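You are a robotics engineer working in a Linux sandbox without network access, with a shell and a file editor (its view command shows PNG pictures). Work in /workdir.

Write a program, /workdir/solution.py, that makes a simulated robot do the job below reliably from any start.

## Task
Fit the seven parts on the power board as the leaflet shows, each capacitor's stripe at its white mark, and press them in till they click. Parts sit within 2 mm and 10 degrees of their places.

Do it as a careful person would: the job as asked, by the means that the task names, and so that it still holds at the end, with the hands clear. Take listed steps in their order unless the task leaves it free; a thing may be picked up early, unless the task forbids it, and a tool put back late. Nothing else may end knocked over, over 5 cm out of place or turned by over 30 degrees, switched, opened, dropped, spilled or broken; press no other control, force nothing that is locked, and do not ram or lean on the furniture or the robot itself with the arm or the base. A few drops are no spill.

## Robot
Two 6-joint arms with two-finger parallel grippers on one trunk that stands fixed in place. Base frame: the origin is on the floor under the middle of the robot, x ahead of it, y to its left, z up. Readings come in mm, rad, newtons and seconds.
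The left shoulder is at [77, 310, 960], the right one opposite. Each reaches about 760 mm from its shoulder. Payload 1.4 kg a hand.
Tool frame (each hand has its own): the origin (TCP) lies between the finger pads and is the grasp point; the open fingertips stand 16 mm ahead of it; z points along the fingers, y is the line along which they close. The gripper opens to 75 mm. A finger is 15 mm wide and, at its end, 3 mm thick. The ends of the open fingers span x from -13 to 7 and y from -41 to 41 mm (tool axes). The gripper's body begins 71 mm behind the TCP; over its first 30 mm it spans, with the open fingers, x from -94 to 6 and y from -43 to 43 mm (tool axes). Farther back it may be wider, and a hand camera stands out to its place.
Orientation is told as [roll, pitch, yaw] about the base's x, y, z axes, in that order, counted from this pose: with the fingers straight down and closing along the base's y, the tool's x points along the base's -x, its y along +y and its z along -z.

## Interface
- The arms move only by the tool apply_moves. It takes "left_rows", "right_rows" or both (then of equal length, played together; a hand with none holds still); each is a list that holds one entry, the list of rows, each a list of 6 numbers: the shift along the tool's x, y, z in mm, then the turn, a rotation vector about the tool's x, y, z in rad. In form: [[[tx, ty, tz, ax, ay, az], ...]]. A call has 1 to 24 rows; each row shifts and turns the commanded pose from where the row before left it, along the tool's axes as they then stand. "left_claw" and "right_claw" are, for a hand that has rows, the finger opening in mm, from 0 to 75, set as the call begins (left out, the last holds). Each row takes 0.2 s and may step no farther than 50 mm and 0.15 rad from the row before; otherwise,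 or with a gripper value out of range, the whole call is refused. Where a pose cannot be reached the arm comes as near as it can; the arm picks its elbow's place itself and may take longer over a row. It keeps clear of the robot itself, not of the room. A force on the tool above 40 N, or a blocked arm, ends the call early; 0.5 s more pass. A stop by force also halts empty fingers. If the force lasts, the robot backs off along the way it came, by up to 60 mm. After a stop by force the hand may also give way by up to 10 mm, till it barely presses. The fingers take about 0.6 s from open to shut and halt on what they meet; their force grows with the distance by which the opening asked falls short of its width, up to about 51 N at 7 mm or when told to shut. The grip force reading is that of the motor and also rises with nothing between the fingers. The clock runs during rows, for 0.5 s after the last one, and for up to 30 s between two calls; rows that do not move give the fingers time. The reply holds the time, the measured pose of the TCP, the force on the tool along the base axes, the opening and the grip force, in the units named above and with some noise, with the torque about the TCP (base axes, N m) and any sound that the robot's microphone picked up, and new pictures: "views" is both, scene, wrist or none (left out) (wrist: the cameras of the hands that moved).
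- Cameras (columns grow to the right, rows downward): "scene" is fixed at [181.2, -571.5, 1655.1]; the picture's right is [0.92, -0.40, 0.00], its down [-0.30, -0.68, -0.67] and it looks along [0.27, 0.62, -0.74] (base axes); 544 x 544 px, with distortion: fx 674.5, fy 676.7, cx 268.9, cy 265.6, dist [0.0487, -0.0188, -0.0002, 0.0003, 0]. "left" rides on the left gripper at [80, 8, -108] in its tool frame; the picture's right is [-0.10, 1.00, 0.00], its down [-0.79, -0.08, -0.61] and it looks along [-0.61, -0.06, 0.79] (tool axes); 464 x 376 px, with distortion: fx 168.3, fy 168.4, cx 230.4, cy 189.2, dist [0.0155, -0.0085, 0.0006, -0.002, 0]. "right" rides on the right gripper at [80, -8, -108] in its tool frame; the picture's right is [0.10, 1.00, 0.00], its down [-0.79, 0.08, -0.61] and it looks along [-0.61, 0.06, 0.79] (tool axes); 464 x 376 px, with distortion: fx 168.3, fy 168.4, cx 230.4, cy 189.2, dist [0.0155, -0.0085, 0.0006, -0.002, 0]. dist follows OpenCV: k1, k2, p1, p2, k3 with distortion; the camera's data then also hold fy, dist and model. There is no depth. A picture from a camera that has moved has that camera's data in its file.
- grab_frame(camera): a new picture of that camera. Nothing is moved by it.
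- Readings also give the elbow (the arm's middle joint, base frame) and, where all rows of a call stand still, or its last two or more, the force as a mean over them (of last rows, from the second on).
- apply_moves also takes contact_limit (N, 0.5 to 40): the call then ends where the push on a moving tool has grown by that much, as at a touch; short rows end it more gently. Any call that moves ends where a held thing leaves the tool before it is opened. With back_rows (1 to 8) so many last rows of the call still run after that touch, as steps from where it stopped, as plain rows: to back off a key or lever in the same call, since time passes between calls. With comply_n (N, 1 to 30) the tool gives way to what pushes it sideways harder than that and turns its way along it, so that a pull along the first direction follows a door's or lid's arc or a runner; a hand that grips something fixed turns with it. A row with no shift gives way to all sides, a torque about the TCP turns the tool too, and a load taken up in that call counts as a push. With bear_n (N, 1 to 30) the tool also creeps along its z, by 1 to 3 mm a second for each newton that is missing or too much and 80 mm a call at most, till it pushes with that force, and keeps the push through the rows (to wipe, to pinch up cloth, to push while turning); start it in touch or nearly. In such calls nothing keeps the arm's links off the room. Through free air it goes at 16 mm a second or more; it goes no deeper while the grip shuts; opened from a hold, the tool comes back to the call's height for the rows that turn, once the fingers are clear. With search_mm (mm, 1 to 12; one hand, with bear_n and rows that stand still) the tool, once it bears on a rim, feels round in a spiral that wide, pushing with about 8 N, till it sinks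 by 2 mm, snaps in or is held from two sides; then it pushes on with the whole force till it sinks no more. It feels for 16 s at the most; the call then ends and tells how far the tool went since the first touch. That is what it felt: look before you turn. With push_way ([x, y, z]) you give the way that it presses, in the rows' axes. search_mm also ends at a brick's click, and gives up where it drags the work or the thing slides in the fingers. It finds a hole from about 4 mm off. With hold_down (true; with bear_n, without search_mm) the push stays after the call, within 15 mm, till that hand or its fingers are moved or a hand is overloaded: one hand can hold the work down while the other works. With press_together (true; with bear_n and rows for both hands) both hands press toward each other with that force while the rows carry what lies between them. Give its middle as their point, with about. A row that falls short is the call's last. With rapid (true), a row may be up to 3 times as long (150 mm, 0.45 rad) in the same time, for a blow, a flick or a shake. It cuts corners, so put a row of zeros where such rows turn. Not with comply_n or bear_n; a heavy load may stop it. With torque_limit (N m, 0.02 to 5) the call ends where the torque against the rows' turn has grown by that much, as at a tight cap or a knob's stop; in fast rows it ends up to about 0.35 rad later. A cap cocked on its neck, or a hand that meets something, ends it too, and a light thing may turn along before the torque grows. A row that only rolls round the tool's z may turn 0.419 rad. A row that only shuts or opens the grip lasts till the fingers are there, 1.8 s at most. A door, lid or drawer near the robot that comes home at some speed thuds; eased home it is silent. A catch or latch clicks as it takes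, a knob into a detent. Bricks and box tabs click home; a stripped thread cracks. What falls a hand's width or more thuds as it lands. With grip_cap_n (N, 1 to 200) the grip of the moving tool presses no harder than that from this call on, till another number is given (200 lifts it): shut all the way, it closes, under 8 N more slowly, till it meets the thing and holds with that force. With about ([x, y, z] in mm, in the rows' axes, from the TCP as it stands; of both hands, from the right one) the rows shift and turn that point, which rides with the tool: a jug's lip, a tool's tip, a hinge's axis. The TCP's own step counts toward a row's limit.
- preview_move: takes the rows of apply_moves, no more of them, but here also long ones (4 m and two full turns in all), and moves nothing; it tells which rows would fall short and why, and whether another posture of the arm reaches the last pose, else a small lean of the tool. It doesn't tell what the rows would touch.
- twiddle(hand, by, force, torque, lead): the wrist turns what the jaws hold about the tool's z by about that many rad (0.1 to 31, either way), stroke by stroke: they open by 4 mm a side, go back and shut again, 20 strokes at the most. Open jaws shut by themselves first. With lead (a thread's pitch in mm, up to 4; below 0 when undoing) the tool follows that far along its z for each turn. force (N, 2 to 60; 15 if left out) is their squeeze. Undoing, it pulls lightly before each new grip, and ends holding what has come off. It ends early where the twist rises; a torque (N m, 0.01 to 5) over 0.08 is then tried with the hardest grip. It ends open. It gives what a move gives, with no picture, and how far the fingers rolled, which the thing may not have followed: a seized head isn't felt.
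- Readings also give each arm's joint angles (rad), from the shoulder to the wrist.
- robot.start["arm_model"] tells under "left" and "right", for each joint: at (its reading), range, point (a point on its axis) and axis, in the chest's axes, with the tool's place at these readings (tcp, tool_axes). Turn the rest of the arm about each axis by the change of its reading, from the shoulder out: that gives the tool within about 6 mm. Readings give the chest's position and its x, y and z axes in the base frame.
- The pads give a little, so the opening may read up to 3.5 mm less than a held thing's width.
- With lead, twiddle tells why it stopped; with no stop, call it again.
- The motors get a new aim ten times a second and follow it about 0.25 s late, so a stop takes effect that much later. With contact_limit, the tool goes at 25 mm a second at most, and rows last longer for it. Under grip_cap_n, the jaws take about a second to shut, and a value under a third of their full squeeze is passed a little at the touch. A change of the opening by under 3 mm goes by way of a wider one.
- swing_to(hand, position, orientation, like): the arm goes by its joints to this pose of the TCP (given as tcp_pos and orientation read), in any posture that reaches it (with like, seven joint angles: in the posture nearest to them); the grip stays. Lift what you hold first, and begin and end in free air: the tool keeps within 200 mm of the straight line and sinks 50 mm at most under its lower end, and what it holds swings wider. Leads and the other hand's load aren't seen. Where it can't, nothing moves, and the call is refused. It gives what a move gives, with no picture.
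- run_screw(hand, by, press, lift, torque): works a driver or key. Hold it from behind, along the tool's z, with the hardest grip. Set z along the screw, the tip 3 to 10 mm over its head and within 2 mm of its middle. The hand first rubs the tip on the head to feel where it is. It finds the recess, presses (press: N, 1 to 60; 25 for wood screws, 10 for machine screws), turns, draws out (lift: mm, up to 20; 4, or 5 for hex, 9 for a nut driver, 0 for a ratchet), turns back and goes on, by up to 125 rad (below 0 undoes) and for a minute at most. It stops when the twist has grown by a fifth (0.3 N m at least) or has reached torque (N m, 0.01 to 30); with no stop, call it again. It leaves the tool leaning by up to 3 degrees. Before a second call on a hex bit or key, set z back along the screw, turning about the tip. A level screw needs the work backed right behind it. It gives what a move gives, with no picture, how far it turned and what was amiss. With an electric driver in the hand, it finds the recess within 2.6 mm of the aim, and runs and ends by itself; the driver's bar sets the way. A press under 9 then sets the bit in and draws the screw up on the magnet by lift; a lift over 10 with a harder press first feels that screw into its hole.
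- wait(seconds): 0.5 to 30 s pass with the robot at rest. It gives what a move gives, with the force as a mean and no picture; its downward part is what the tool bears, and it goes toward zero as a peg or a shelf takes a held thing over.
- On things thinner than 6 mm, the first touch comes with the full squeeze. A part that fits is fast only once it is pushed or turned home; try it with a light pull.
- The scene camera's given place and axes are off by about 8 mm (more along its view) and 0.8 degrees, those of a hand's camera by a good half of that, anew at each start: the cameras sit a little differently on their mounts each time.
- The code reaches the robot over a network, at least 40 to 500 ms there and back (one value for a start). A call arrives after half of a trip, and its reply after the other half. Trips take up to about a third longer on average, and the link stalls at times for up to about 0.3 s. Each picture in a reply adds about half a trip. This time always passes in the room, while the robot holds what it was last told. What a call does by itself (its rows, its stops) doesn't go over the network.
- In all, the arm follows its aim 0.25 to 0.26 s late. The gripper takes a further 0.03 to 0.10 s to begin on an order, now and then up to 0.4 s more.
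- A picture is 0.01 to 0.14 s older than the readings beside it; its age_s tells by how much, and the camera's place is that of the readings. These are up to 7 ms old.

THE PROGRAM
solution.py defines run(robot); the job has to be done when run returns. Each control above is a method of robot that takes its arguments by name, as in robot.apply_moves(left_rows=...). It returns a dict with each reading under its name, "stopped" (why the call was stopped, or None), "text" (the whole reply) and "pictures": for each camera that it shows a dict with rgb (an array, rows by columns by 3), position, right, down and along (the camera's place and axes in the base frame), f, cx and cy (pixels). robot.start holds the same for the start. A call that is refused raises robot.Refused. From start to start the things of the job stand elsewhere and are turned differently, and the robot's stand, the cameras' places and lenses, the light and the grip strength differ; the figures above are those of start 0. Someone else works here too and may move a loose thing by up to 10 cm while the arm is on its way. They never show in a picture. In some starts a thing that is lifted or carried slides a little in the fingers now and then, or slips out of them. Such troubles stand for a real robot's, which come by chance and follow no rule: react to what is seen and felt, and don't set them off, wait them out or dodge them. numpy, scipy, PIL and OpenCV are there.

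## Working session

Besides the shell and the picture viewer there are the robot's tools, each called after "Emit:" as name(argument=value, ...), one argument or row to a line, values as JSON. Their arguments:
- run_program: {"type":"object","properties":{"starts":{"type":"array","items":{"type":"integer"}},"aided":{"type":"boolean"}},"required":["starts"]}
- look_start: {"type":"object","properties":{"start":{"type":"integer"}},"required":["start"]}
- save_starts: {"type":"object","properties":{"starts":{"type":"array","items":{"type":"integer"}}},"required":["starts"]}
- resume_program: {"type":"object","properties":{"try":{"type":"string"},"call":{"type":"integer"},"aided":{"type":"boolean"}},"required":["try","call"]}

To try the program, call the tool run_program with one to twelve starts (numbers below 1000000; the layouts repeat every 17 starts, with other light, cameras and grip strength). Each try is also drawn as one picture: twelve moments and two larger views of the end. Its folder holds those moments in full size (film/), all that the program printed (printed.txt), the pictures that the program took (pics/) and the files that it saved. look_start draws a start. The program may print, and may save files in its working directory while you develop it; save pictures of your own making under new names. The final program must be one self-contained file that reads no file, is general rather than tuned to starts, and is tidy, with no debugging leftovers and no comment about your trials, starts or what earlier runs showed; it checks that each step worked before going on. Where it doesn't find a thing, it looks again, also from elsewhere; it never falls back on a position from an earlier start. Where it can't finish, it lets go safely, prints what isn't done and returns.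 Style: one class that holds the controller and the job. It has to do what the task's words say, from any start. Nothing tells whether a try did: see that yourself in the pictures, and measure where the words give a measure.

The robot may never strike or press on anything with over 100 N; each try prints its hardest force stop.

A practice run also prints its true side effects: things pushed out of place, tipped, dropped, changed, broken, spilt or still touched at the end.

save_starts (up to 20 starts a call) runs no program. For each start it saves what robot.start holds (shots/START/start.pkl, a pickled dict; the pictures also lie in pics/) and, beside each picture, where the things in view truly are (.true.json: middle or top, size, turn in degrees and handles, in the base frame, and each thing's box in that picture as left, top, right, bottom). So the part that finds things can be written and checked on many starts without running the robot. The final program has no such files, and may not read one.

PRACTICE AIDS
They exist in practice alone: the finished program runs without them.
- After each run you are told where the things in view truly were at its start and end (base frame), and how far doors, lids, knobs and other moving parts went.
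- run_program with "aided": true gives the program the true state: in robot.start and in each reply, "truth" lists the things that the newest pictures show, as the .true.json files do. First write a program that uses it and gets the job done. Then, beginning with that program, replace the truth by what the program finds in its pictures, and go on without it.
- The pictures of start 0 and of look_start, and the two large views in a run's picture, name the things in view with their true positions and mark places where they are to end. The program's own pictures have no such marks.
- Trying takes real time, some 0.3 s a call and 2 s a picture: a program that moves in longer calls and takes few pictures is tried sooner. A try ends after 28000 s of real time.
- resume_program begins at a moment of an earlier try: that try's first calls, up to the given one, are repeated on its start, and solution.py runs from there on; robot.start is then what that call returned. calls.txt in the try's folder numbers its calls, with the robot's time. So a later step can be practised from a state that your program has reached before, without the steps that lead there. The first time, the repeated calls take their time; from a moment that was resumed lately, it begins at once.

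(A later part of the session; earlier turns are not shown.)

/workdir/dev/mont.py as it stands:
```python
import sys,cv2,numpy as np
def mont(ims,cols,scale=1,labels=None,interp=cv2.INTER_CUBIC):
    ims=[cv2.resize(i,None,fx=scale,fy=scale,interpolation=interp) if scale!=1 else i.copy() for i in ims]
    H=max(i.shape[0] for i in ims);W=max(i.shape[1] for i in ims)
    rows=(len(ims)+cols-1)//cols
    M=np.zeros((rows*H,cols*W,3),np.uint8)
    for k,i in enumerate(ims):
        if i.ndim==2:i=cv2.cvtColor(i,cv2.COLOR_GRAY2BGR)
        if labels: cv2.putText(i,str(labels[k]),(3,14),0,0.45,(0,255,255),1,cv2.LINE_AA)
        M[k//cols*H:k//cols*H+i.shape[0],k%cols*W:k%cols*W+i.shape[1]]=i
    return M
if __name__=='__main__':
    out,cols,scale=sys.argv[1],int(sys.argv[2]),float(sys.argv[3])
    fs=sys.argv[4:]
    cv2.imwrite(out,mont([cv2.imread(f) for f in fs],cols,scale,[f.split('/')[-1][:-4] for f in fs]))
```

```bash
cd /workdir; cat src/65_survey*
```

```text
    # ------------------------------------------------------------ the survey of the table

    def own_hand(self, view, rays, grow=2.5, turned=np.eye(4)):
        """Depth at which rays of a view meet its own hand."""
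        eye = self.eye(view.hand) @ turned
        palm = slab("black", (-100, FLAT_X + grow), (-70, 70), (-100, PALM_Z + grow))
        return np.minimum(finger_depth(rays, eye, view.opening, grow), cast([palm], rays, eye)[0])

    def fixture_depth(self, camera, rays, names):
        """Depth at which a camera's rays meet one of these fixtures."""
        depth = np.full(rays.shape[:2], np.inf, np.float32)
        for box in (self.fixtures[name] for name in names if name in self.fixtures):
            solid = slab("black", *np.c_[-box.half - 1.5, box.half + 1.5])
            depth = np.minimum(depth, cast([solid], rays, box.back @ camera)[0])
        return depth

    def shows_fixtures(self, camera, rays, names):
        return self.fixture_depth(camera, rays, names) < np.inf

    def shows_blocks(self, camera, rays):
        """Tells for a camera's rays whether they meet a block or come close to it, and whether they do so at its side."""
        hits = np.zeros((3,) + rays.shape[:2], bool)
        for box in (self.fixtures[name] for name in BLOCKS if name in self.fixtures):
            for hit, grow in zip(hits, ((-6, 6), (-2, 2), ((2, -2), (2, -2), (15.9, 0)))):
                hit |= cast([slab("pink", *np.c_[-box.half, box.half] + grow)], rays, box.back @ camera)[1] >= 0
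        return hits[0], hits[1] & ~hits[2]

    def hidden_in(self, view, fixtures=(), loads=()):
        """The pixels of a view that show its own hand, these fixtures or these parts (each a kind and its pose)."""
        rays, camera = view.lens.rays[::2, ::2], self.camera(view)
        hidden = (self.own_hand(view, rays) < np.inf) | self.shows_fixtures(camera, rays, fixtures)
        for kind, frame in loads:
            hidden |= cast(grown(kind, 2.0), rays, inv(frame) @ camera)[1] >= 0
        return cv2.resize(hidden.astype(np.uint8), view.lens.size, interpolation=cv2.INTER_NEAREST) > 0

    def seated(self):
        return [(part.kind, part.pose) for part in self.parts if part.seated]

    def bare_table(self, view):
        share = bare_share(smoothed(view), *self.shows_blocks(self.camera(view), view.lens.rays), 255 / view.white)
        return cv2.morphologyEx(np.float32(share), cv2.MORPH_CLOSE, np.ones((3, 3)))

    def map_holder(self, views):
        """Keeps a picture of the empty board in its holder."""
        maps = [from_above(view.lens, view.on_board, np.dstack([balanced(view), ~self.hidden_in(view)]), HOLDER_X, HOLDER_Y, 0)
                for view in views if view.on_board is not None]
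        maps = np.ma.masked_array(maps, np.repeat(np.array(maps)[..., 3:] < 0.99, 4, -1))
        self.empty_holder = np.float32(np.ma.median(maps, 0).filled(0.2)[..., :3] @ OPPONENT.T)

    def holder_ground(self, image, camera, rays):
        """What an image would show of the empty board and holder, in the light that it shows them in."""
        u, v, _ = on_plane(rays, inv(self.board) @ camera)
        ground = cv2.remap(self.empty_holder, u - HOLDER_X[0].item(), v - HOLDER_Y[0].item(), cv2.INTER_LINEAR,
                           borderMode=cv2.BORDER_REPLICATE)
        return np.float32(ground + spread_over(image - ground, misfit(image - ground) < 0.7, 4))

    def odd_on_holder(self, view):
        image, camera = smoothed(view) @ OPPONENT.T, self.camera(view)
        odd = ramp(misfit(image - self.holder_ground(image, camera, view.lens.rays)), 0.3, 1.0)
        return np.where(self.hidden_in(view, (), self.seated()), 0.3, odd * self.shows_fixtures(camera, view.lens.rays, HOLDER))

    def over_holder(self, points, margin=0.0):
        box = self.fixtures["holder"]
        return box_distance(carry(box.back, points)[..., :2], box.half[:2]) < margin

    def table_maps(self, views, share, heights, fixtures=(), parts=()):
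        """For each height and view, a map of what share tells for the view's pixels; nan where it isn't seen."""
        maps = []
        for view in views:
            image = np.dstack([share(view), ~self.hidden_in(view, fixtures, parts)]).astype(np.float32)
            seen = [from_above(view.lens, self.camera(view), image, MAP_X, MAP_Y, height) for height in heights]
            maps.append([np.where(level[..., 1] > 0.99, level[..., 0], np.nan).astype(np.float16) for level in seen])
        return np.array(maps).swapaxes(0, 1)

    def camera_at(self, hand, place, yaw, pitch, roll=0.0):
        """Motor angles that bring the camera to a place, with the tool turned by these degrees."""
        rotation = tool_pose(place, yaw * DEG, pitch * DEG, roll * DEG)[:3, :3]
        return self.joints_for(hand, pose(rotation, place - rotation @ self.eye(hand)[:3, 3]))

    def look_from(self, hand, q, views):
        self.travel(hand, q, views="wrist")
        views.append(self.look(hand))

    def find_board(self):
        """Looks for the board with both hands, from several places if need be. Gives the views that show it."""
        for back, aside, yaw in ((280, 140, 15), (250, 200, 40), (250, 230, -10)):
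            ways = {hand: joint_line(hand, self.joints[hand], self.camera_at(hand, (back, aside * side, 1040), -yaw * side, 18))
                    for hand, side in SIDE.items()}
            self.drive({hand: self.against_friction(hand, way) for hand, way in ways.items()}, 2, views="wrist")
            views = [self.look(hand) for hand in SIDE]
            for view in views:
                green = mean_seen(self.table_maps([view], board_share, [BOARD_Z])[0]) * (MAP_X < 660) * (abs(MAP_Y) < 260)[:, None]
                for _ in range(3 if not self.sightings else 1):
                    if not self.sightings:
                        spot = best_box(green.astype(np.float32), 130, 85, [0.0])[1][:3, 3]
                        self.board = pose(rot_z(-90 * DEG), (spot[0], spot[1], BOARD_Z))
                        green[norm(map_points() - spot, axis=2) < 70] = 0
                    if self.sight_board(view, 30 if not self.sightings else 60):
                        break
            if self.sightings:
                return views
        raise Mishap("the board isn't to be seen")

    def find_leaflet(self, views):
        """Marks the room that the leaflet takes up: it leans back from the edge where its paper meets the table."""
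        paper, teal = (mean_seen(self.table_maps(views, share, [TABLE_Z], HOLDER)[0]) for share in (paper_share, teal_share))
        evidence = (paper - np.minimum(4 * teal, 1)) * (MAP_X > self.board[0, 3])
        score, edge = best_box(evidence, 420, 16, np.arange(-30, 31, 1.5) * DEG, (24, 0, 16))
        self.log("leaflet", score, edge[:3, 3], turn_of(edge)[2] / DEG)  #DBG
        if score > 0.4:
            self.fixtures["leaflet"] = fixture(edge @ shift(-10) @ pose(rot_y(23 * DEG)) @ shift(80, 0, 150), (80, 214, 155))

    def calibrate_arms(self, views):
        """Shows the board to each hand in postures that differ as much as they can."""
        for hand in SIDE:
            self.park(OTHER[hand])
            aims = [aimed_camera(self.board[:3, 3], *way) for way in itertools.product(
                (150, 210), (30, 45, 60), range(-100, 101, 20), (22, 32), [0], (-35, 0, 35))]
            options = [(q, aim) for aim in aims for q in [self.joints_to_see(hand, aim, 0.12)] if q is not None]
            tried = [self.joints[hand]]
            while options and len(tried) < 14:
                known = sum(seen.hand == hand for seen in self.sightings)
                if known >= 9:
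                    break
                if known < 2:
                    options.sort(key=lambda option: -norm(option[0] - tried[-1]))
                else:
                    options.sort(key=lambda option: norm((option[0] - tried) * (2, 1, 1, 1, 1, 1), axis=1).min()
                                 - 0.35 * abs(option[0] - tried[-1]).max())
                q = self.joints_to_see(hand, options.pop()[1])
                if q is not None and self.gap(hand, q) > (25 if known < 4 else 12) and self.route(hand, q):
                    tried.append(q)
                    if self.attempt(self.look_from, hand, q, views):
                        self.sight_board(views[-1], 30 if known < 4 else 15)
                        self.mark_holder()
            if sum(seen.hand == hand for seen in self.sightings) < 4:
                raise Mishap(f"the {hand} hand's camera doesn't make out the board")

    def mark_holder(self):
        self.fixtures["holder"] = fixture(self.board @ shift(z=-15), (84, 59, 15))
        self.fixtures["tabs"] = fixture(self.board @ shift(z=-27), (108, 13, 3))

    def find_block(self, hand, views):
        """Marks the parts block on a hand's side of the board."""
        pink, teal = (mean_seen(self.table_maps(views, share, [BLOCK_Z], HOLDER)[0]) for share in (pink_share, teal_share))
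        evidence = np.minimum(2 * pink, 1) - np.minimum(3 * teal, 1)
        evidence[(MAP_Y - self.board[1, 3]) * SIDE[hand] < -10] = 0
        yaw = turn_of(best_box(evidence, 200, 56, np.arange(-180, 0, 8) * DEG)[1])[2]
        score, frame = best_box(evidence, 200, 56, yaw + np.arange(-5, 6) * DEG, (6, 6, 6))
        self.log("block", hand, score, frame[:3, 3], turn_of(frame)[2] / DEG)  #DBG
        self.fixtures.pop(hand + " block", None)
        if score > 0.5:
            self.fixtures[hand + " block"] = fixture(frame @ shift(z=8), (28, 100, 8))

    def find_spots(self, views, near=None):
        """Places where something lies that isn't known yet, the likeliest first; near tells where it is expected."""
        ground, known = map_points(), [(part.kind, part.pose) for part in self.parts if part.pose is not None and not part.seated]
        away = {name: box_distance(carry(box.back, ground)[..., :2], box.half[:2]) for name, box in self.fixtures.items()}
        off_block = np.min([away[name] for name in BLOCKS if name in away] + [np.full(ground.shape[:2], 300.0)], 0)
        weights = np.array([norm(ground - self.camera(view)[:3, 3], axis=2) ** -4 for view in views], np.float32)
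        levels = []
        for maps in self.table_maps(views, self.bare_table, [TABLE_Z + 6, BLOCK_Z + 5], BACKDROPS, known + self.seated()):
            seen = np.isfinite(maps) * weights
            taken = 1 - np.nansum(maps * seen, 0) / (seen.sum(0) + 1e-30)
            levels.append(np.where(seen.sum(0) > 1.15 * seen.max(0), taken, np.nan))
        taken = np.fmax(np.where(off_block > 0, levels[0], np.nan), levels[1])
        open_table = np.pad((taken < 0.3).astype(np.uint8), 30)
        open_table = cv2.morphologyEx(open_table, cv2.MORPH_CLOSE, np.ones((41, 41)))[30:-30, 30:-30]
        self.open_table |= open_table > 0
        taken = ramp(np.nan_to_num(taken), 0.5, 0.9) * cv2.erode(open_table, np.ones((7, 7)), borderValue=0)
        taken *= np.min([away[name] for name in SURROUNDINGS], 0) > 10
        for kind, frame in known:
            taken[part_distance(kind, carry(inv(frame), map_points(carry(frame, kind.middle)[2]))) < 6] = 0
        astray = off_block if near is None else norm(ground - near, axis=2)
        taken = blur(taken.astype(np.float32), 2.2) * np.interp(astray, (70, 200), (1, 0.6))
        cells = peaks(taken, 12, np.interp(weights.max(0) ** -0.25, (300, 450), (1, 0.4)))
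        self.taken = taken  #DBG
        return [np.r_[ground[cell][:2], BLOCK_Z + 8 if off_block[cell] < 5 else TABLE_Z + 12] for cell in cells]

    def spots_on_holder(self, views):
        """Places on the board and its holder that look otherwise than they did at first, the likeliest first."""
        ground = map_points(BOARD_Z + 8)
        odd = mean_seen(self.table_maps(views, self.odd_on_holder, [BOARD_Z + 8])[0]) * self.over_holder(ground)
        for kind, frame in self.seated():
            odd[part_distance(kind, carry(inv(frame), ground)) < 3] = 0
        self.odd = odd  #DBG
        return [ground[cell] for cell in peaks(blur(odd, 2.2), 4)]

    def survey(self):
        views = [self.view(hand, self.robot.start["pictures"][hand]) for hand in SIDE]
        first = self.find_board()
        self.mark_holder()
        self.find_leaflet([view for view in first if view.on_board is not None])
        views += first
        with self.keeping_high():
            self.calibrate_arms(views)
        self.find_leaflet(views)
        self.map_holder(views)

    @contextlib.contextmanager
    def keeping_high(self):
        """Keeps the hands above any part that isn't found yet."""
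        self.fixtures.update(zip(UNSEEN, (fixture(shift(480, 0, TABLE_Z), (330, 650, 42)), fixture(self.board, (84, 59, 30)))))
        try:
            yield
        finally:
            for name in UNSEEN:
                del self.fixtures[name]

    def table_shot(self, view, centre, radius, step, skip=None):
        """A shot of a place on the table or on the holder, with what would be seen there if it were bare as its ground."""
        shot, on_holder = make_shot(view, pose(None, view.offset) @ self.camera(view), centre, radius, step), self.over_holder(centre)
        shot.usable &= self.own_hand(view, shot.rays, turned=shot.turned) == np.inf
        backdrop = self.shows_fixtures(shot.camera, shot.rays, BACKDROPS)
        holder = self.shows_fixtures(shot.camera, shot.rays, ["holder"] * bool(on_holder))
        shot.usable &= holder | ~backdrop
        if centre[2] < BLOCK_Z:
            shot.usable &= self.fixture_depth(shot.camera, shot.rays, BLOCKS) > shot.f * shot.step - 3
        for part in self.parts_near(centre, skip):
            shot.cover = np.minimum(shot.cover, cast(grown(part.kind, 1.5), shot.rays, inv(part.pose) @ shot.camera)[0])
        bare = bare_share(blur(shot.rgb, 0.6), *self.shows_blocks(shot.camera, shot.rays), shot.ceiling) > 0.5
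        bare = cv2.distanceTransform(bare.astype(np.uint8), cv2.DIST_L2, 3) > max(1.9 / shot.step, 2)
        bare = cv2.dilate(bare.astype(np.uint8), np.ones((3, 3))) > 0
        shot.ground = ground_of(shot, bare & shot.usable & ~backdrop & (shot.cover == np.inf))
        if on_holder:
            shot.ground[holder] = self.holder_ground(shot.image, shot.camera, shot.rays)[holder]
        return shot

    def in_plain_sight(self, place, eye):
        """Tells whether the fixtures and the known parts leave a place to be seen from the point eye."""
        way = unit(eye - place)
        before = place - 5 * UP + way * np.arange(12, 90, 4)[:, None]
        behind = place - way * np.linspace(0, (place[2] - TABLE_Z) / max(way[2], 0.2), 5)[:, None]
        backdrops = ["leaflet"] if self.over_holder(place) else BACKDROPS
        gaps = [box_distance(carry(box.back, np.vstack([before, behind]) if name in backdrops else before), box.half) - 3
                for name, box in self.fixtures.items() if name not in UNSEEN]
        gaps += [part_distance(part.kind, carry(inv(part.pose), before)) for part in self.parts_near(place)
                 if norm(carry(part.pose, part.kind.middle) - place) > 12]
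        return np.hstack(gaps).min() > 0

    def views_of(self, place, views, count):
        """The views that show a place best, from different sides, each with its direction and distance.

        A view counts as farther off if something is in its way or if the ground glares in it."""
        options = []
        for view in views:
            camera = self.camera(view)
            pixel, local = project(view.lens, camera, place)[0], (place - camera[:3, 3]) @ camera[:3, :3]
            if (in_picture(view.lens, pixel, 15)
                    and self.own_hand(view, np.float32(local[:2] / local[2]).reshape(1, 1, 2), 9)[0, 0] == np.inf):
                glare = (cv2.getRectSubPix(view.rgb, (41, 41), pixel).max(2) > 245).mean()
                distance = norm(local) * (1 + 2 * glare) * (1 if self.in_plain_sight(place, camera[:3, 3]) else 2.5)
                options.append((view, unit(camera[:3, 3] - place), distance))
        chosen = []
        while options and len(chosen) < count:
            options.sort(key=lambda option: -option[2] * (1 + 1.5 * max([option[1] @ way for _, way, _ in chosen] + [0]) ** 4))
            chosen.append(options.pop())
        return chosen

    def shots_about(self, fits, views, step):
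        """Shots that take in all of these guesses at what lies in one place."""
        middles = np.array([carry(fit.pose, fit.kind.middle) for fit in fits])
        radius = max(norm(middle - middles.mean(0)) + fit.kind.radius for middle, fit in zip(middles, fits)) + 2
        return [self.table_shot(view, middles.mean(0), radius, step) for view in views]

    def fit_kinds(self, place, views, kinds, reach, thorough):
        """Fits parts of these kinds to what lies within reach of a place. Gives the fits, the best first."""
        floors = np.array((BOARD_Z - PIN_LENGTH, BOARD_Z, BOARD_Z + 7) if self.over_holder(place)
                          else (TABLE_Z, BLOCK_Z - PIN_LENGTH, BLOCK_Z))
        shots = [self.table_shot(view, place, reach + 26, SCAN_STEP) for view in views]
        guesses = [guess for kind in kinds if views for guess in lying_guesses(kind, shots, place, reach, floors, thorough)]
        if not guesses:
            return []
        if not thorough:
            guesses = with_rivals(guesses, 8, 0.4)
        coarse = self.shots_about(guesses, views, 1.3)
        fits = with_rivals(polished(guesses, coarse, 0.15, 3), 3, 0.75)
        fine = self.shots_about(fits, views, 0.65)
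        self.shots = fine  #DBG
        fits = polished(fits, fine, 0.03, 1.2)
        twins = [Record(kind=fits[0].kind, pose=fits[0].pose @ twin) for twin in fits[0].kind.twins]
        fits += polished(distinct(polished(twins, coarse, 0.15, 3), 2), fine, 0.03, 1.2)
        return distinct([fit for fit in fits if floors[0] - 8 < carry(fit.pose, fit.kind.points)[:, 2].min() < floors[2] + 8], 8)

    def in_line_with(self, fit, view):
        """A copy of a view whose camera is shifted so that it agrees with a fit."""
        view = Record(**vars(view))
        for reach in (7, 2):
            shot = self.table_shot(view, carry(fit.pose, fit.kind.middle), fit.kind.radius + reach + 3, 1.0)
            shot.slip = 2.5
            view.offset = view.offset - lined_up(fit.kind, fit.pose, shot, reach)
        return view

    def identify(self, place, views, kinds):
        """Finds what lies near a place. Gives the fits, the best first, and the views that they are made to.

        Far from the board the cameras' places are less well known: a poor fit serves to line the views up for a better one."""
        options = self.views_of(place, views, 4)
        views = [view for k, (view, _, distance) in enumerate(options) if k < 2 or distance < 420]
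        fits = self.fit_kinds(place, views, kinds, 12.0, False)
        if fits and 0.2 < fits[0].miss < 0.7 and fits[0].cost < -0.3 * fits[0].area:
            lined = [self.in_line_with(fits[0], view) for view in views]
            kinds = {fit.kind.name: fit.kind for fit in fits if fit.cost < 0.7 * fits[0].cost}.values()
            better = self.fit_kinds(carry(fits[0].pose, fits[0].kind.middle), lined, kinds, 6.0, True)
            self.log("  again", [(fit.kind.name, int(fit.cost), round(fit.miss, 2)) for fit in fits[:1] + better[:1]], np.round([view.offset for view in lined]).tolist())  #DBG
            if better and better[0].cost < fits[0].cost:
                return better, lined
        return fits, views

    def name_spots(self, places, views, least_gain=1.6):
        """Finds out which of the missing parts the views show at these places, the plainest cases first."""
        spots = [Record(place=place, fits=[], neighbours=None) for place in places]
        for (gain, rivalry), spot in itertools.product(((3.5, 0.85), (least_gain, 1.0)), spots):
            missing = self.missing()
            kinds = {part.kind.name: part.kind for part in missing}
            gaps = np.array([part_distance(part.kind, carry(inv(part.pose), spot.place)) for part in self.parts_near(spot.place)])
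            if not missing or (gaps < 7).any():
                continue
            if spot.neighbours != (gaps < 45).sum() or any(fit.kind.name not in kinds for fit in spot.fits[:1]):
                spot.neighbours = (gaps < 45).sum()
                spot.fits, spot.views = self.identify(spot.place, views, kinds.values())
                self.log("spot", spot.place, [(fit.kind.name, int(fit.cost), round(fit.miss, 2), int(fit.area)) for fit in spot.fits])  #DBG
            if spot.fits and convincing(spot.fits, gain, rivalry):
                part = next(part for part in missing if part.kind is spot.fits[0].kind)
                part.pose, part.views = weigh(part, spot.fits).pose, spot.views
                part.fits, part.shots = spot.fits, self.shots  #DBG
                self.log("NAMED", part.kind.name, self.versus(part.kind, part.pose), [int(way.cost) for way in part.ways])  #DBG

    def missing(self):
        return [part for part in self.parts if part.pose is None and not self.holder(part)]

    def holder(self, part):
        return next((hand for hand, held in self.held.items() if held and held.part is part), None)

    def hand_for(self, place):
        return "left" if place[1] > self.board[1, 3] / 2 else "right"

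    def look_at(self, hand, places, views, distances=(100, 120, 145, 170), spread=80 * DEG):
        """Takes pictures till each place is seen from within these distances and from sides that far apart."""
        for place in places:
            for _ in range(3):
                sides = [unit(way[:2]) for _, way, distance in self.views_of(place, views, 6) if distance < distances[-1] + 10]
                if any(a @ b < math.cos(spread) for a in sides for b in sides):
                    break

                def cost(eye, whim=self.chance.normal(0, 0.2, 3)):
                    return (norm(eye - place) / 70 + max([abs(unit((eye - place)[:2]) @ side + 0.5) for side in sides] + [0])
                            + 2 * (not self.in_plain_sight(place, eye)) + whim @ unit(eye - place))

                q = self.viewpoint(hand, place, cost, distances, (40, 52, 64))
                if q is None or any(view.hand == hand and abs(view.q - q).max() < 0.1 for view in views):
                    break
                self.attempt(self.look_from, hand, q, views)

    def look_at_spots(self, hand, views, count=3, near=None):
        spots = [place for place in (self.find_spots(views, near) if views else ()) if self.hand_for(place) == hand]
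        if spots:
            self.park(OTHER[hand])
        self.look_at(hand, sorted(spots[:count], key=lambda place: place[0]), views)

    def look_over(self, hand, views):
        """Looks at a hand's side of the table: from above for the block, then closely at what lies there."""
        self.park(OTHER[hand])
        first = len(views)
        self.look_at(hand, [np.array([450, self.board[1, 3] + 210 * SIDE[hand], BLOCK_Z])], views, (240, 290), 50 * DEG)
        if len(views) > first:
            self.find_block(hand, views[first:])
            self.look_at_spots(hand, views, 6)
            self.find_block(hand, views[first:])

    def look_around(self, hand, views):
        """Looks closely at all of a hand's side of the table."""
        self.park(OTHER[hand])
        places = [(330, 90), (330, 290), (450, 330), (580, 290), (580, 90), (450, 180)]
        self.look_at(hand, [np.array([x, self.board[1, 3] / 2 + y * SIDE[hand], BLOCK_Z]) for x, y in places],
                     views, (150, 200), 50 * DEG)
        self.look_at_spots(hand, views, 5)

    def find_parts(self, hands):
        """Looks ever more widely for the parts that are missing, first on these hands' sides."""
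        views = []
        with self.keeping_high():
            for look, least_gain in ((self.look_over, 1.6), (self.look_at_spots, 1.2), (self.look_around, 0.5)):
                known = len(views)
                for hand in hands if self.missing() else ():
                    look(hand, views)
                if len(views) > known:
                    self.name_spots(self.find_spots(views), views, least_gain)

    def search_near(self, hand, place):
        """Looks for the missing parts on the table near a place."""
        views = []
        self.park(OTHER[hand])
        with self.keeping_high():
            self.look_at(hand, [place], views)
            self.look_at_spots(hand, views, 1, place)
        if views:
            self.name_spots([place, *self.find_spots(views, place)], views)

    def search_holder(self, hand, place):
        """Looks for the missing parts on the board and its holder, and then on the table round these."""
        views, middle = [], self.board[:3, 3] + 8 * UP
        with self.keeping_high():
            for looking in (hand, OTHER[hand]):
                self.park(OTHER[looking])
                own = []
                self.look_at(looking, [middle + (0, 25 * SIDE[looking], 0)], own, (120, 145, 170), 50 * DEG)
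                views += own
            spots = self.spots_on_holder(views) if views else []
            for spot in spots[:1]:
                self.look_at(self.hand_for(spot), [spot], views, (100, 120))
        if views:
            self.name_spots(spots + [np.r_[place[:2], middle[2]]] * bool(self.over_holder(place)), views)
        for spot in self.find_spots(views, place)[:2] if views else ():
            if self.missing():
                self.search_near(self.hand_for(spot), spot)

    def find_again(self, part):
        """Looks for a part that isn't in its place: where it was seen last, then on that side, then everywhere."""
        place, part.last_seen = part.last_seen, None
        if place is None:
            part.searches += 1
            self.forget(list(SIDE))
            place = self.board[:3, 3]
        hand = self.hand_for(place)
        if part.pose is None and not self.over_holder(place):
            self.search_near(hand, np.r_[place[:2], np.clip(place[2], TABLE_Z + 12, BLOCK_Z + 8)])
        if part.pose is None and self.over_holder(place, 90):
            self.search_holder(hand, place)
        if part.pose is None and not part.searches:
            self.find_parts([hand])
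        if part.pose is None:
            raise Mishap(f"the {part.kind.name} isn't to be seen")

    def forget(self, hands):
        """Forgets the loose parts on these hands' sides, where something has been moved, and finds them anew."""
        for part in self.parts:
            if part.pose is not None and not part.seated and self.hand_for(part.pose[:3, 3]) in hands:
                part.pose = None
        self.find_parts(hands)
```

```bash
cd /workdir; cat src/75_insert*; cat src/45_map*; cat dev/lib.py; cat dev/dbg.py; cat dev/build.py
```

```text
    # ------------------------------------------------------------ setting a part into the board

    def hidden_on_board(self, view):
        held = self.held[view.hand]
        return self.hidden_in(view, (), self.seated() + [(held.part.kind, self.tool(view.hand) @ held.grip)])

    def aim_at(self, hand, seat):
        """Holds the part just over its seat and looks. Gives the seat's pose as this hand's camera has it."""
        held = self.held[hand]
        self.straight(hand, shift(z=17) @ self.board @ seat @ inv(held.grip), views="wrist")
        view = self.look(hand)
        seen = self.sight_board(view, hidden=self.hidden_on_board(view))
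        self.check_grip(hand, view)
        return (self.camera(view) @ inv(view.on_board) if seen else self.board) @ seat

    def check_stand(self, view, aim):
        """Tells, from a view of pins that stand beside their holes, by how much the arm missed its aim on the board."""
        held = self.held[view.hand]
        seen = self.match_print(view, hidden=self.hidden_on_board(view))
        board = self.eye(view.hand) @ (inv(seen.on_board) if seen else inv(self.camera(view)) @ self.board)
        miss = (inv(board @ aim) @ held.grip)[:3, 3]
        before = held.grip  #DBG
        if miss[2] > PIN_LENGTH / 2:
            self.check_grip(view.hand, view, board)
        self.log("stand", held.part.kind.name, "before", deg6(twist_of(inv(board @ aim) @ before)), "after", deg6(twist_of(inv(board @ aim) @ held.grip)), bool(seen))  #DBG
        self.keep("stand", view.hand, [view], before, held.grip, held.part.kind.name, board @ aim)  #DBG
        return miss * (1, 1, 0)

    def rubbing(self, hand, seat):
        """Commands that lower the pins onto the board, rub them to and fro along a star and, with the last two, press."""
        held = self.held[hand]
        tips = held.part.kind.tips
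        wiggle = min(0.45 / norm(tips - tips.mean(0), axis=1).max(), 3 * DEG)
        star = STAR @ rot_z(self.chance.uniform(0, 2 * math.pi))
        rows = [(z * UP, 0, np.zeros(3)) for z in np.linspace(12, 3, 6)]
        rows += [(2.5 * way + 3 * UP, wiggle * math.sin(1.37 * k), 0.45 * way - 1.5 * UP)
                 for k, way in enumerate(star, 1 - len(star))]
        rows += [(np.zeros(3), 0, -push * UP) for push in (3.5, 5)]
        play = self.unknowns[hand][12:18]
        aims, commands, side = [self.joints[hand] + play * self.slack[hand]], [], np.zeros(6)
        for place, yaw, force in rows:
            aims.append(self.joints_near(hand, seat @ pose(rot_z(yaw), place) @ inv(held.grip)) + play * self.slack[hand])
            side = np.clip(side + (aims[-1] - aims[-2]) / 0.001, -1, 1)
            commands.append(self.pushing(hand, aims[-1], seat[:3, 3], seat[:3, :3] @ force) + (DEAD_BAND - play) * side)
        return commands

    def press(self, hand, point, forces):
        """Presses down at a point with these forces in turn, from where the arm stands."""
        q = self.joints[hand]
        self.drive({hand: [self.pushing(hand, q, point, -force * UP) for force in forces]}, 0)

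    def feel_in(self, hand, seat):
        """Rubs till the pins drop into their holes and the part clicks, and presses. Gives the view from before the pressing."""
        commands, snaps = self.rubbing(hand, seat), self.snaps
        for stretch in np.array_split(commands[:-2], 4):
            if self.snaps == snaps:
                self.drive({hand: stretch}, 0)
        view = self.look(hand)
        self.log("  rubbed", deg6(twist_of(inv(seat) @ self.tool(hand) @ self.held[hand].grip)), self.force(hand), "snap" * (self.snaps - snaps))  #DBG
        self.drive({hand: commands[-2:]}, 0)
        if self.snaps == snaps and (self.tool(hand) @ self.held[hand].grip)[2, 3] < seat[2, 3] + 0.3:
            self.press(hand, seat[:3, 3], (8, 11, 14))
        self.log("  pressed", deg6(twist_of(inv(seat) @ self.tool(hand) @ self.held[hand].grip)), self.force(hand), "snap" * (self.snaps - snaps))  #DBG
        return view

    def insert(self, hand, seat):
        held = self.held[hand]
        part = held.part
        self.travel(hand, self.joints_near(hand, shift(z=HOVER) @ self.board @ seat @ inv(held.grip)))
        try:
            frame, lag, snaps = self.aim_at(hand, seat), np.zeros(3), self.snaps
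            for count in range(6):
                x, y, spin = max(count - 1, 0) * self.chance.normal(0, (0.25, 0.25, 0.6 * DEG))
                aside = pose(rot_z(spin), (x, y, 0))
                self.log("CYCLE", part.kind.name, count, aside[:3, 3], lag)  #DBG
                view = self.feel_in(hand, frame @ aside @ pose(None, -lag))
                if self.snaps > snaps:
                    self.press(hand, frame[:3, 3], (4, 2.5))
                    return self.let_go(hand, seat)
                lag = np.clip(lag + 0.6 * self.check_stand(view, seat @ aside), -6, 6)
            held.doubt, part.ways = 1.0, [Record(turn=turned, cost=0.0) for turned in [np.eye(4)] + part.kind.twins]
            self.shunned[hand].append(self.joints[hand])
            raise Mishap(f"the {part.kind.name} doesn't go into its holes")
        except Mishap:
            self.lift(hand)
            raise

    def let_go(self, hand, seat):
        """Opens the fingers so that they are as far from the seated part as from its neighbours, and leaves it."""
        held, tool = self.held[hand], shift(z=-3) @ self.tool(hand)
        part, self.held[hand] = held.part, None
        neighbours = np.vstack([carry(inv(tool) @ frame, kind.points) for kind, frame in self.seated()] + [100 * UP])
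        room = max(range(6, 19, 2), key=lambda room: min(finger_distance(neighbours, held.width + room).min(), room / 2 + 1))
        part.pose, part.seated = self.board @ seat, True
        self.set_claw(hand, held.width + room)
        self.log("released", self.opening(hand), room, self.snaps, self.pops)  #DBG
        self.lift(hand)

    def press_home(self, part, force):
        """Presses on a seated part's top with the shut fingers."""
        top = np.r_[part.kind.tips.mean(0)[:2] * 0.5, part.kind.height]
        pokes = np.array([(tool_pose(top, yaw * DEG, pitch * DEG) @ shift(z=-TIP_Z), 0, 100, top)
                          for yaw in range(0, 360, 20) for pitch in (0, 15, 30)], GRASP)
        costs = {hand: self.grasp_costs(hand, part.pose, pokes, 0, HOVER * UP, part) for hand in SIDE}
        hand = min(SIDE, key=lambda hand: costs[hand].min())
        if costs[hand].min() == np.inf:
            raise Mishap(f"no hand gets at the {part.kind.name}'s top")
        target = part.pose @ pokes["tool"][costs[hand].argmin()]
        self.claw[hand] = 0.0
        self.travel(hand, self.joints_near(hand, shift(z=30) @ target))
        try:
            lead = self.approach(hand, shift(z=9) @ target, 16 * UP)
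            way = self.against_friction(hand, [self.joints_near(hand, shift(z=z) @ target) for z in (6, 3, 0)], lead)
            self.drive({hand: way + [self.pushing(hand, way[-1], target[:3, 3], -k / 3 * force * UP) for k in (1, 2, 3)]})
            self.press(hand, target[:3, 3], (4, 1.5, 0))
            self.log("PRESSED HOME", part.kind.name, hand, self.snaps - self.pops, twist_of(inv(target) @ self.tool(hand))[:3], self.force(hand))  #DBG
            self.shunned[hand].append(way[-1])
        finally:
            self.lift(hand)

    def loose(self):
        """How many of the seated parts have popped out again."""
        return max(len(self.seated()) + self.pops - self.snaps, 0)

    def secure(self, last, force):
        """Presses the seated parts home, from the last one touched outwards, till all that popped out have clicked again."""
        suspects, pops = [], None
        for _ in range(14):
            if self.pops != pops:
                suspects = sorted((part for part in self.parts if part.seated), key=lambda part: math.dist(part.place, last.place))
            if not (self.loose() and suspects):
                break
            last, pops = suspects.pop(0), self.pops
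            self.attempt(self.press_home, last, force)

# ---------------------------------------------------------------- maps of the table

HOLDER, BLOCKS, UNSEEN = ("holder", "tabs"), ("left block", "right block"), ("on the table", "on the board")
BACKDROPS = HOLDER + ("leaflet",)
# Where the hands never go: to the conveyor behind the table, the upright at its far right and the trays at its far left.
SURROUNDINGS = dict(conveyor=fixture(shift(1065, 0, 1000), (300, 1200, 700)),
                    upright=fixture(shift(1010, -730, 1000), (300, 410, 700)),
                    trays=fixture(shift(800, 860, TABLE_Z), (300, 400, 90)))
MAP_STEP = 2.0
MAP_X, MAP_Y = np.arange(170, 860, MAP_STEP), np.arange(-520, 520, MAP_STEP)
HOLDER_X, HOLDER_Y = np.arange(-82.0, 83), np.arange(-57.0, 58)


def ramp(values, low, high):
    return np.clip((values - low) / (high - low), 0, 1)


def white_of(rgb, usual):
    """The pixel values that white would have, judged by the pink of the blocks; usual if they aren't in view."""
    small = cv2.resize(rgb, None, fx=0.5, fy=0.5, interpolation=cv2.INTER_AREA)
    r, g, b = np.log(small + 4.0).transpose(2, 0, 1)
    pink = ((r + b) / 2 - g > 0.12) & (abs(r - b - 0.15) < 0.5) & (g > 4.1)
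    pixels = small[cv2.erode(pink.astype(np.uint8), np.ones((3, 3))) > 0].astype(float)
    if len(pixels) < 40:
        return usual
    return np.median(pixels[pixels[:, 1] >= np.median(pixels[:, 1])], 0) / MATERIALS["pink"][0]


def smoothed(view):
    return blur(balanced(view), 0.6)


def hues(rgb):
    """Brightness, green over red and blue over green of each pixel of a balanced picture."""
    r, g, b = np.log(np.maximum(rgb, 0) + 0.02).transpose(2, 0, 1)
    return rgb.mean(2), g - r, b - g


def teal_share(view):
    light, green, blue = hues(smoothed(view))
    return (ramp(green, 0.1, 0.2) * ramp(blue, -0.2, -0.1) * ramp(blue - 0.15 * green, 0.34, 0.24)
            * ramp(light, 0.05, 0.1))


def pink_share(view):
    light, green, blue = hues(smoothed(view))
    return ramp(green, -0.12, -0.2) * ramp(blue, -0.08, 0.0) * ramp(blue, 0.45, 0.35) * ramp(light, 0.12, 0.2)


def bare_share(rgb, on_block, at_block_side, ceiling):
    """Tells bare table and blocks from parts, which mirror them in duller and darker colours.

    ceiling is the brightest colour that the camera can tell; blocks that reach it are bare wherever they do."""
    light, green, blue = hues(rgb)
    table = ramp(green - np.interp(light, (0.2, 0.42), (0.48, 0.07)), -0.06, 0.06) * ramp(abs(blue - 0.14), 0.14, 0.08)
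    top = ramp(abs(green + 0.34), 0.1, 0.06) * ramp(abs(blue - 0.13), 0.09, 0.06) * ramp(light, 0.2, 0.27)
    side = ramp(green, -0.09, -0.15) * ramp(abs(blue - 0.16), 0.13, 0.09) * ramp(light, 0.07, 0.11)
    glaring = ramp((rgb / ceiling).max(2), 0.9, 0.96) * ramp(rgb[..., 2] / ceiling[2], 0.6, 0.7) * (ceiling[0] < 0.8)
    return np.max([table, np.where(at_block_side, side, top), glaring * on_block], 0)


def board_share(view):
    _, green, blue = hues(smoothed(view))
    return ramp(green, 0.05, 0.15) * ramp(blue, -0.1, -0.2)


def paper_share(view):
    light, green, blue = hues(smoothed(view))
    return ramp(light, 0.36, 0.48) * ramp(abs(green), 0.2, 0.12) * ramp(abs(blue), 0.25, 0.15)


def mean_seen(maps):
    return (np.nansum(maps, 0) / np.maximum(np.isfinite(maps).sum(0), 1)).astype(np.float32)


def best_box(evidence, length, width, yaws, rims=(10, 10, 10)):
    """The rectangle of a map that holds the most evidence against that on its rims (front, back, ends).

    Gives its contrast and its pose, whose y runs along its length."""
    def mean_over(image, along, across, offset=0.0):
        size = round(along / MAP_STEP / 2) * 2 + 1, round(across / MAP_STEP / 2) * 2 + 1
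        total = cv2.boxFilter(image, -1, size[::-1], normalize=False, borderType=cv2.BORDER_CONSTANT)
        return np.roll(total, -round(offset / MAP_STEP), 1), size[0] * size[1]

    front, back, ends = rims
    middle, best = np.array([len(MAP_X) - 1, len(MAP_Y) - 1]) / 2, (-1.0, None)
    for yaw in yaws:
        spin = rot_z(yaw)[:2, :2]
        warp = np.c_[spin, middle - spin @ (middle + (100, 0))]
        turned = cv2.warpAffine(evidence, warp, (len(MAP_X) + 200, len(MAP_Y)), flags=cv2.INTER_LINEAR | cv2.WARP_INVERSE_MAP)
        inner, cells = mean_over(turned, length, width)
        outer, more = mean_over(turned, length + 2 * ends, width + front + back, (back - front) / 2)
        score = inner / cells - (outer - inner) / (more - cells)
        row, column = np.unravel_index(score.argmax(), score.shape)
        if score.max() > best[0]:
            x, y = warp @ (column, row, 1) * MAP_STEP + (MAP_X[0], MAP_Y[0])
            best = (score.max(), pose(rot_z(yaw), (x, y, TABLE_Z)))
    return best


def map_points(height=TABLE_Z):
    x, y = np.meshgrid(MAP_X, MAP_Y)
    return np.dstack([x, y, np.full(x.shape, height)])


def peaks(taken, count, trust=1.0):
    """The cells of a map in which the most is taken up, some way apart; those with less trust come later."""
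    ground, cells, taken = map_points(), [], (taken > 0.25) * taken * trust
    while len(cells) < count and taken.max() > 0:
        cells.append(np.unravel_index(taken.argmax(), taken.shape))
        taken = taken * (norm(ground - ground[cells[-1]], axis=2) > 22)
    return cells


import sys,glob,os
sys.path.insert(0,'/workdir/dev')
_src=''.join(open(f).read() for f in sorted(glob.glob('/workdir/src/*.py')))+open('/workdir/dev/dbg.py').read()
open('/tmp/lib_src.py','w').write(_src)
exec(compile(_src,'/tmp/lib_src.py','exec'))
from mont import mont
def offline(start,quiet=True):
    f=BoardFitter(Record(start=start))
    f.log=(lambda *a:None) if quiet else print
    return f
def tape(path):
    f=open(path if path.endswith('.pkl') else path+'/tape.pkl','rb');out=[]
    while True:
        try: out.append(pickle.load(f))
        except EOFError: return out
def show(kind,frame,shot,size=200,both=True):
    r=compare(kind,frame,shot,slopes=False);back=inv(OPPONENT).T
    to=lambda a:(255*np.clip(a@back,0,1)[...,::-1]**.8).astype(np.uint8)
    d,u=getattr(r,'drawn',(shot.image,shot.usable));d=to(d);d[~u]=d[~u]//2+np.uint8([0,0,90])
    a=cv2.resize(to(shot.image),(size,size),interpolation=cv2.INTER_CUBIC)
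    g=((np.arange(size)+.5)/size*len(shot.rays)-.5-shot.half)/shot.f
    dep,lab=cast(kind.solids,np.dstack(np.meshgrid(g,g)).astype(np.float32),inv(frame)@shot.camera)
    l=np.where(lab<0,-1,lab//FACES*4+np.where(lab%FACES>=14,3,np.minimum(lab%FACES,2)))
    for i,s in enumerate(kind.solids):
        if s.axis is not None: l[l==i*4+2]=i*4+1
    e=(l!=np.roll(l,1,0))|(l!=np.roll(l,1,1));e[::2,::2]=e[1::2,1::2]=False;b=a.copy();b[e]=(0,255,0)
    return [b,cv2.resize(d,(size,size),interpolation=cv2.INTER_CUBIC)] if both else [b]
KIND={k.name:k for k,_ in LEAFLET}
def as_truth(fit):
    """centre, tilt of a fit in the truth's terms"""
    k=fit.kind;c=carry(fit.pose,(0,0,(k.height-5)/2));return c,np.degrees(np.arccos(np.clip(fit.pose[2,2],-1,1)))
class Replay:
    """plays a tape back to the program, whatever it asks"""
    class Refused(Exception): pass
    def __init__(s,path): s.T=tape(path);s.start=s.T[0][4];s.n=0
    def __getattr__(s,name):
        def call(**k):
            s.n+=1;assert s.T[s.n][1]==name,(s.n,name,s.T[s.n][1]);return s.T[s.n][4]
        return call
RUNS={0:'010_start102',1:'010_start103',2:'011_start121',3:'010_start105',4:'010_start106',5:'010_start107',6:'010_start108',7:'010_start109',8:'010_start110',9:'011_start128',10:'010_start112',11:'010_start113',12:'011_start114',13:'011_start115',14:'011_start116',15:'011_start117',16:'011_start118'}
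def rows_of(f,h,k,start):
    F=[start]
    for w in k.get(h+'_rows',[[]])[0]: F.append(F[-1]@twist(np.array(w)))
    return F
def dataset(run):
    """fitter with the run's final calibration, and all its views (with tag, n, truth)"""
    run='/workdir/runs/'+RUNS.get(run,run);T=tape(run);f=offline(T[0][4]);V=[];f.T=T;f.paths={}
    for n,name,k,tag,r in T:
        if n:
            F={h:rows_of(f,h,k,f.command[h]) for h in SIDE if h+'_rows' in k};f.paths[n]=F
            f.absorb(r,() if r.get('stopped') else {h:[q for q in (inverse(h,x) for x in F[h][1:]) if q is not None] for h in F})
            for h in F: f.command[h]=f.stopped_at(h,F[h]) if r.get('stopped') else F[h][-1]
        for h,p in r.get('pictures',{}).items():
            if h in SIDE: v=f.view(h,p);v.tag=tag;v.n=n;v.truth=r.get('truth');V.append(v)
    c=pickle.load(open(run+'/cal.pkl','rb'));f.unknowns,f.board=c[:2]
    if len(c)>2: f.sightings,f.truth=c[2:4]
    return f,V
def overlay(v,cam,polys,scale=2,col=(0,0,255)):
    im=cv2.resize(v.rgb[...,::-1],None,fx=scale,fy=scale,interpolation=cv2.INTER_CUBIC)
    for P in polys:
        P=np.array(P,float);pts=np.vstack([np.linspace(a,b,40) for a,b in zip(P,np.roll(P,-1,0))])
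        for x,y in project(v.lens,cam,pts):
            if x>-900: cv2.circle(im,(int((x+.5)*scale),int((y+.5)*scale)),1,col,-1)
    return im
def ds(L):
    start,V,u,b,s,truth,tr=pickle.load(open(f'/tmp/ds{L}.pkl','rb'));f=offline(start);f.unknowns,f.board,f.sightings,f.truth,f.tr=u,b,s,truth,tr
    for v in V:
        v.lens=f.lens[v.hand];v.white=f.white[v.hand]=white_of(v.rgb,f.white[v.hand])
    return f,V
def keeps(d):
    f=open(d+'/keep.pkl','rb');out=[]
    while True:
        try: out.append(pickle.load(f))
        except EOFError: return out
def restore(d):
    if not os.path.exists(d+'/tape.pkl'): return offline(pickle.load(open('/workdir/shots/%s/start.pkl'%d.split('start')[-1],'rb')))
    f=offline(pickle.load(open(d+'/tape.pkl','rb'))[4]);return f
def kshots(f,k):
    """shots of a kept moment: what, clock, unknowns, board, hand, views, before, after, kind"""
    what,clock,f.unknowns,f.board,hand,views,before,after,name=k[:9];kind=KIND[name]
    for v in views: v.lens=f.lens[v.hand]
    if what=='confirm':
        f.mark_holder();return kind,[f.table_shot(v,carry(before,kind.middle),kind.radius+9,.65) for v in views]
    f.held[hand]=Record(part=Record(kind=kind),grip=before);S=[f.hand_shot(hand,v) for v in views];f.held[hand]=None
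    return kind,S
def ktiles(f,k,size=170,full=False):
    kind,S=kshots(f,k);out=[]
    for s in S:
        fr=k[7]
        if s.slip>1 and k[0]=='inspect':
            r=refine(kind,fr,[s],lambda F:(apart(kind,F,fr),trusting(*[.02]*3,*[.001]*3)),(1,.5,0));fr=pose(None,r.slips[0])@fr
        t=show(kind,fr,s,size);raw=cv2.resize((255*np.clip(s.rgb,0,1)[...,::-1]**.7).astype(np.uint8),(size,size),interpolation=cv2.INTER_CUBIC)
        cv2.putText(t[0],'%s %d'%(k[0][:4],k[1]),(2,12),0,.45,(0,255,255));out+=[raw,t[0]]+([cv2.resize(s.view.rgb[...,::-1],(size,size))] if full else [])
    return out
def grid(tiles,n,path='/tmp/a.png'):
    z=np.zeros_like(tiles[0]);tiles=tiles+[z]*(-len(tiles)%n)
    cv2.imwrite(path,np.vstack([np.hstack(tiles[i:i+n]) for i in range(0,len(tiles),n)]))
def state_at(d,clock=None,n=None):
    """fitter (current code) at a moment of a run, with the calibration redone from the tape"""
    T=tape(d);f=offline(T[0][4]);f.T=T;f.V=[];f.paths={}
    for i,name,k,tag,r in T:
        if (n is not None and i>n) or (clock is not None and r.get('clock',0)>clock): break
        if i and 'text' in r and 'left_tcp_pos' in r:
            F={h:rows_of(f,h,k,f.command[h]) for h in SIDE if h+'_rows' in k};f.paths[i]=F
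            for h in F: f.claw[h]=k[h+'_claw']
            f.absorb(r,() if r.get('stopped') else {h:[q for q in (inverse(h,x) for x in F[h][1:]) if q is not None] for h in F})
            for h in F: f.command[h]=f.stopped_at(h,F[h]) if r.get('stopped') else F[h][-1]
            if name=='swing_to': f.command[k['hand']]=f.read_pose(k['hand'])
        for h,p in r.get('pictures',{}).items():
            if h in SIDE: v=f.view(h,p);v.n=i;v.clock=r.get('clock');v.truth=r.get('truth');f.V.append(v)
    return f
def recal(f,upto=22):
    """redo the calibration from the first views"""
    V=f.V[2:upto];f.board=None
    for v in V[:2]:
        if not f.sightings:
            green=mean_seen(f.table_maps([v],board_share,[BOARD_Z])[0])*(MAP_X<660)*(abs(MAP_Y)<260)[:,None]
            s=best_box(green.astype(np.float32),130,85,[0.0])[1][:3,3];f.board=pose(rot_z(-90*DEG),(s[0],s[1],BOARD_Z))
        f.sight_board(v,30 if not f.sightings else 60)
    for i,v in enumerate(V[2:]):
        if v.clock<f.tcal: f.sight_board(v,30 if sum(s.hand==v.hand for s in f.sightings)<4 else 15)
    f.mark_holder()
def run15(s):
    p=f'/tmp/r15_{s}.pkl';d=f'/workdir/runs/015_start{s}';f=state_at(d)
    L=[l.split() for l in open(d+'/out.txt') if 'leaflet' in l];f.tcal=float(L[-1][0])+1
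    if os.path.exists(p): f.unknowns,f.board,f.sightings=pickle.load(open(p,'rb'));f.mark_holder()
    else: recal(f,30);pickle.dump((f.unknowns,f.board,f.sightings),open(p,'wb'))
    f.find_leaflet([v for v in f.V if v.clock is not None and v.clock<f.tcal]);return f
def run_at(d,clock):
    """state of a full run at a clock, with the calibration and fixtures that it logged"""
    f=state_at(d,clock);K=keeps(d);k=([k for k in K if k[1]<=clock] or K[:1])[-1];f.unknowns,f.board=dict(k[2]),k[3];f.mark_holder()
    for l in open(d+'/out.txt'):
        w=l.replace('[',' ').replace(']',' ').split()
        if len(w)>2 and w[0].isdigit() and float(w[0])<=clock+1:
            if w[1]=='leaflet': f.fixtures['leaflet']=fixture(pose(rot_z(float(w[6])*DEG),list(map(float,w[3:6])))@shift(-10)@pose(rot_y(23*DEG))@shift(80,0,150),(80,214,155))
            if w[1]=='block' and float(w[3])>.5: f.fixtures[w[2]+' block']=fixture(pose(rot_z(float(w[7])*DEG),list(map(float,w[4:7])))@shift(z=8),(28,100,8))
    return f
def fit_tiles(fit,shots,size=150):
    out=[]
    for s,sl in zip(shots,fit.slips):
        t=show(fit.kind,pose(None,sl)@fit.pose,s,size);raw=cv2.resize((255*np.clip(s.rgb,0,1)[...,::-1]**.7).astype(np.uint8),(size,size),interpolation=cv2.INTER_CUBIC)
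        cv2.putText(t[0],'%d'%s.view.clock,(2,12),0,.45,(0,255,255));out+=[raw,t[0],t[1]]
    return out
def ttell(fit):
    c,t=as_truth(fit);return '%s %d m%.2f a%d %s yaw %.0f tilt %.0f'%(fit.kind.name,fit.cost,fit.miss,fit.area,np.round(c),np.degrees(np.arctan2(fit.pose[1,0],fit.pose[0,0])),t)

import os, pickle, time, threading, sys, json
np.set_printoptions(precision=2, suppress=True, linewidth=220)
def watchdog(seconds):
    t=threading.Timer(seconds,lambda: os._exit(3)); t.daemon=True; t.start()
def _log(self,*a):
    if not hasattr(self,'_out'): self._out=open('out.txt','w')
    print('%.0f'%self.reply['clock'],*[('%.2f'%x if isinstance(x,(float,np.floating)) else x) for x in a],file=self._out,flush=True)
BoardFitter.log=_log
def deg6(t): return np.asarray(t)*[1,1,1,1/DEG,1/DEG,1/DEG]
def _keep(self,what,*a):
    import copy
    def slim(x):
        if isinstance(x,list): return [slim(y) for y in x]
        if isinstance(x,Record) and hasattr(x,'lens'): x=copy.copy(x);x.lens=None
        return x
    with open('keep.pkl','ab') as o: pickle.dump((what,self.reply['clock'],dict(self.unknowns),self.board,*map(slim,a)),o)
BoardFitter.keep=_keep
def extra(f): return [l for l in f.reply['text'].split('\n') if not l.startswith(('left_','right_','chest','clock','right joints','left joints'))] or ''
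LIMIT=2600
def _versus(self,kind,frame):
    """where the truth is against this pose: shift of the centre, yaw and tilt"""
    r=vars(self.robot).get('robot') if isinstance(self.robot,(Record,)) or type(self.robot).__name__=='Tape' else None; exact=r.exact if type(r).__name__=='Fake' else None
    if exact:
        return min((deg6(apart(kind,frame,p@pose(rot_z(s)))) for k,p in exact() if k is kind for s in (0,math.pi)[:1+kind.half_turn]),key=lambda d:norm(d[:3])+norm(d[3:])/20)
    T=[t for t in self.reply.get('truth') or [] if t['name']==kind.name]
    c=carry(frame,(0,0,(kind.height-5)/2))
    if not T: return ''
    t=min(T,key=lambda t:norm(c-t['centre']))
    return 'vs %s yaw %.0f/%.0f tilt %.0f/%.0f'%(np.round(c-t['centre'],1),np.degrees(np.arctan2(frame[1,0],frame[0,0])),t['yaw'],np.degrees(np.arccos(np.clip(frame[2,2],-1,1))),t['tilt'])
def _safe(self,*a):
    try: return _versus(self,*a)
    except Exception as e: return 'versus? %r'%e
BoardFitter.versus=_safe
"""build.py dev <script>  |  build.py final"""
import sys,glob,re
src=''.join(open(f).read() for f in sorted(glob.glob('/workdir/src/*.py')))
if sys.argv[1]=='final':
    src=''.join(l for l in src.splitlines(True) if '#DBG' not in l)
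else:
    src+=open('/workdir/dev/dbg.py').read()+open('/workdir/dev/rec.py').read()+open(sys.argv[2]).read()
compile(src,'solution.py','exec'); open('/workdir/solution.py','w').write(src); print(len(src.splitlines()),'lines')
```

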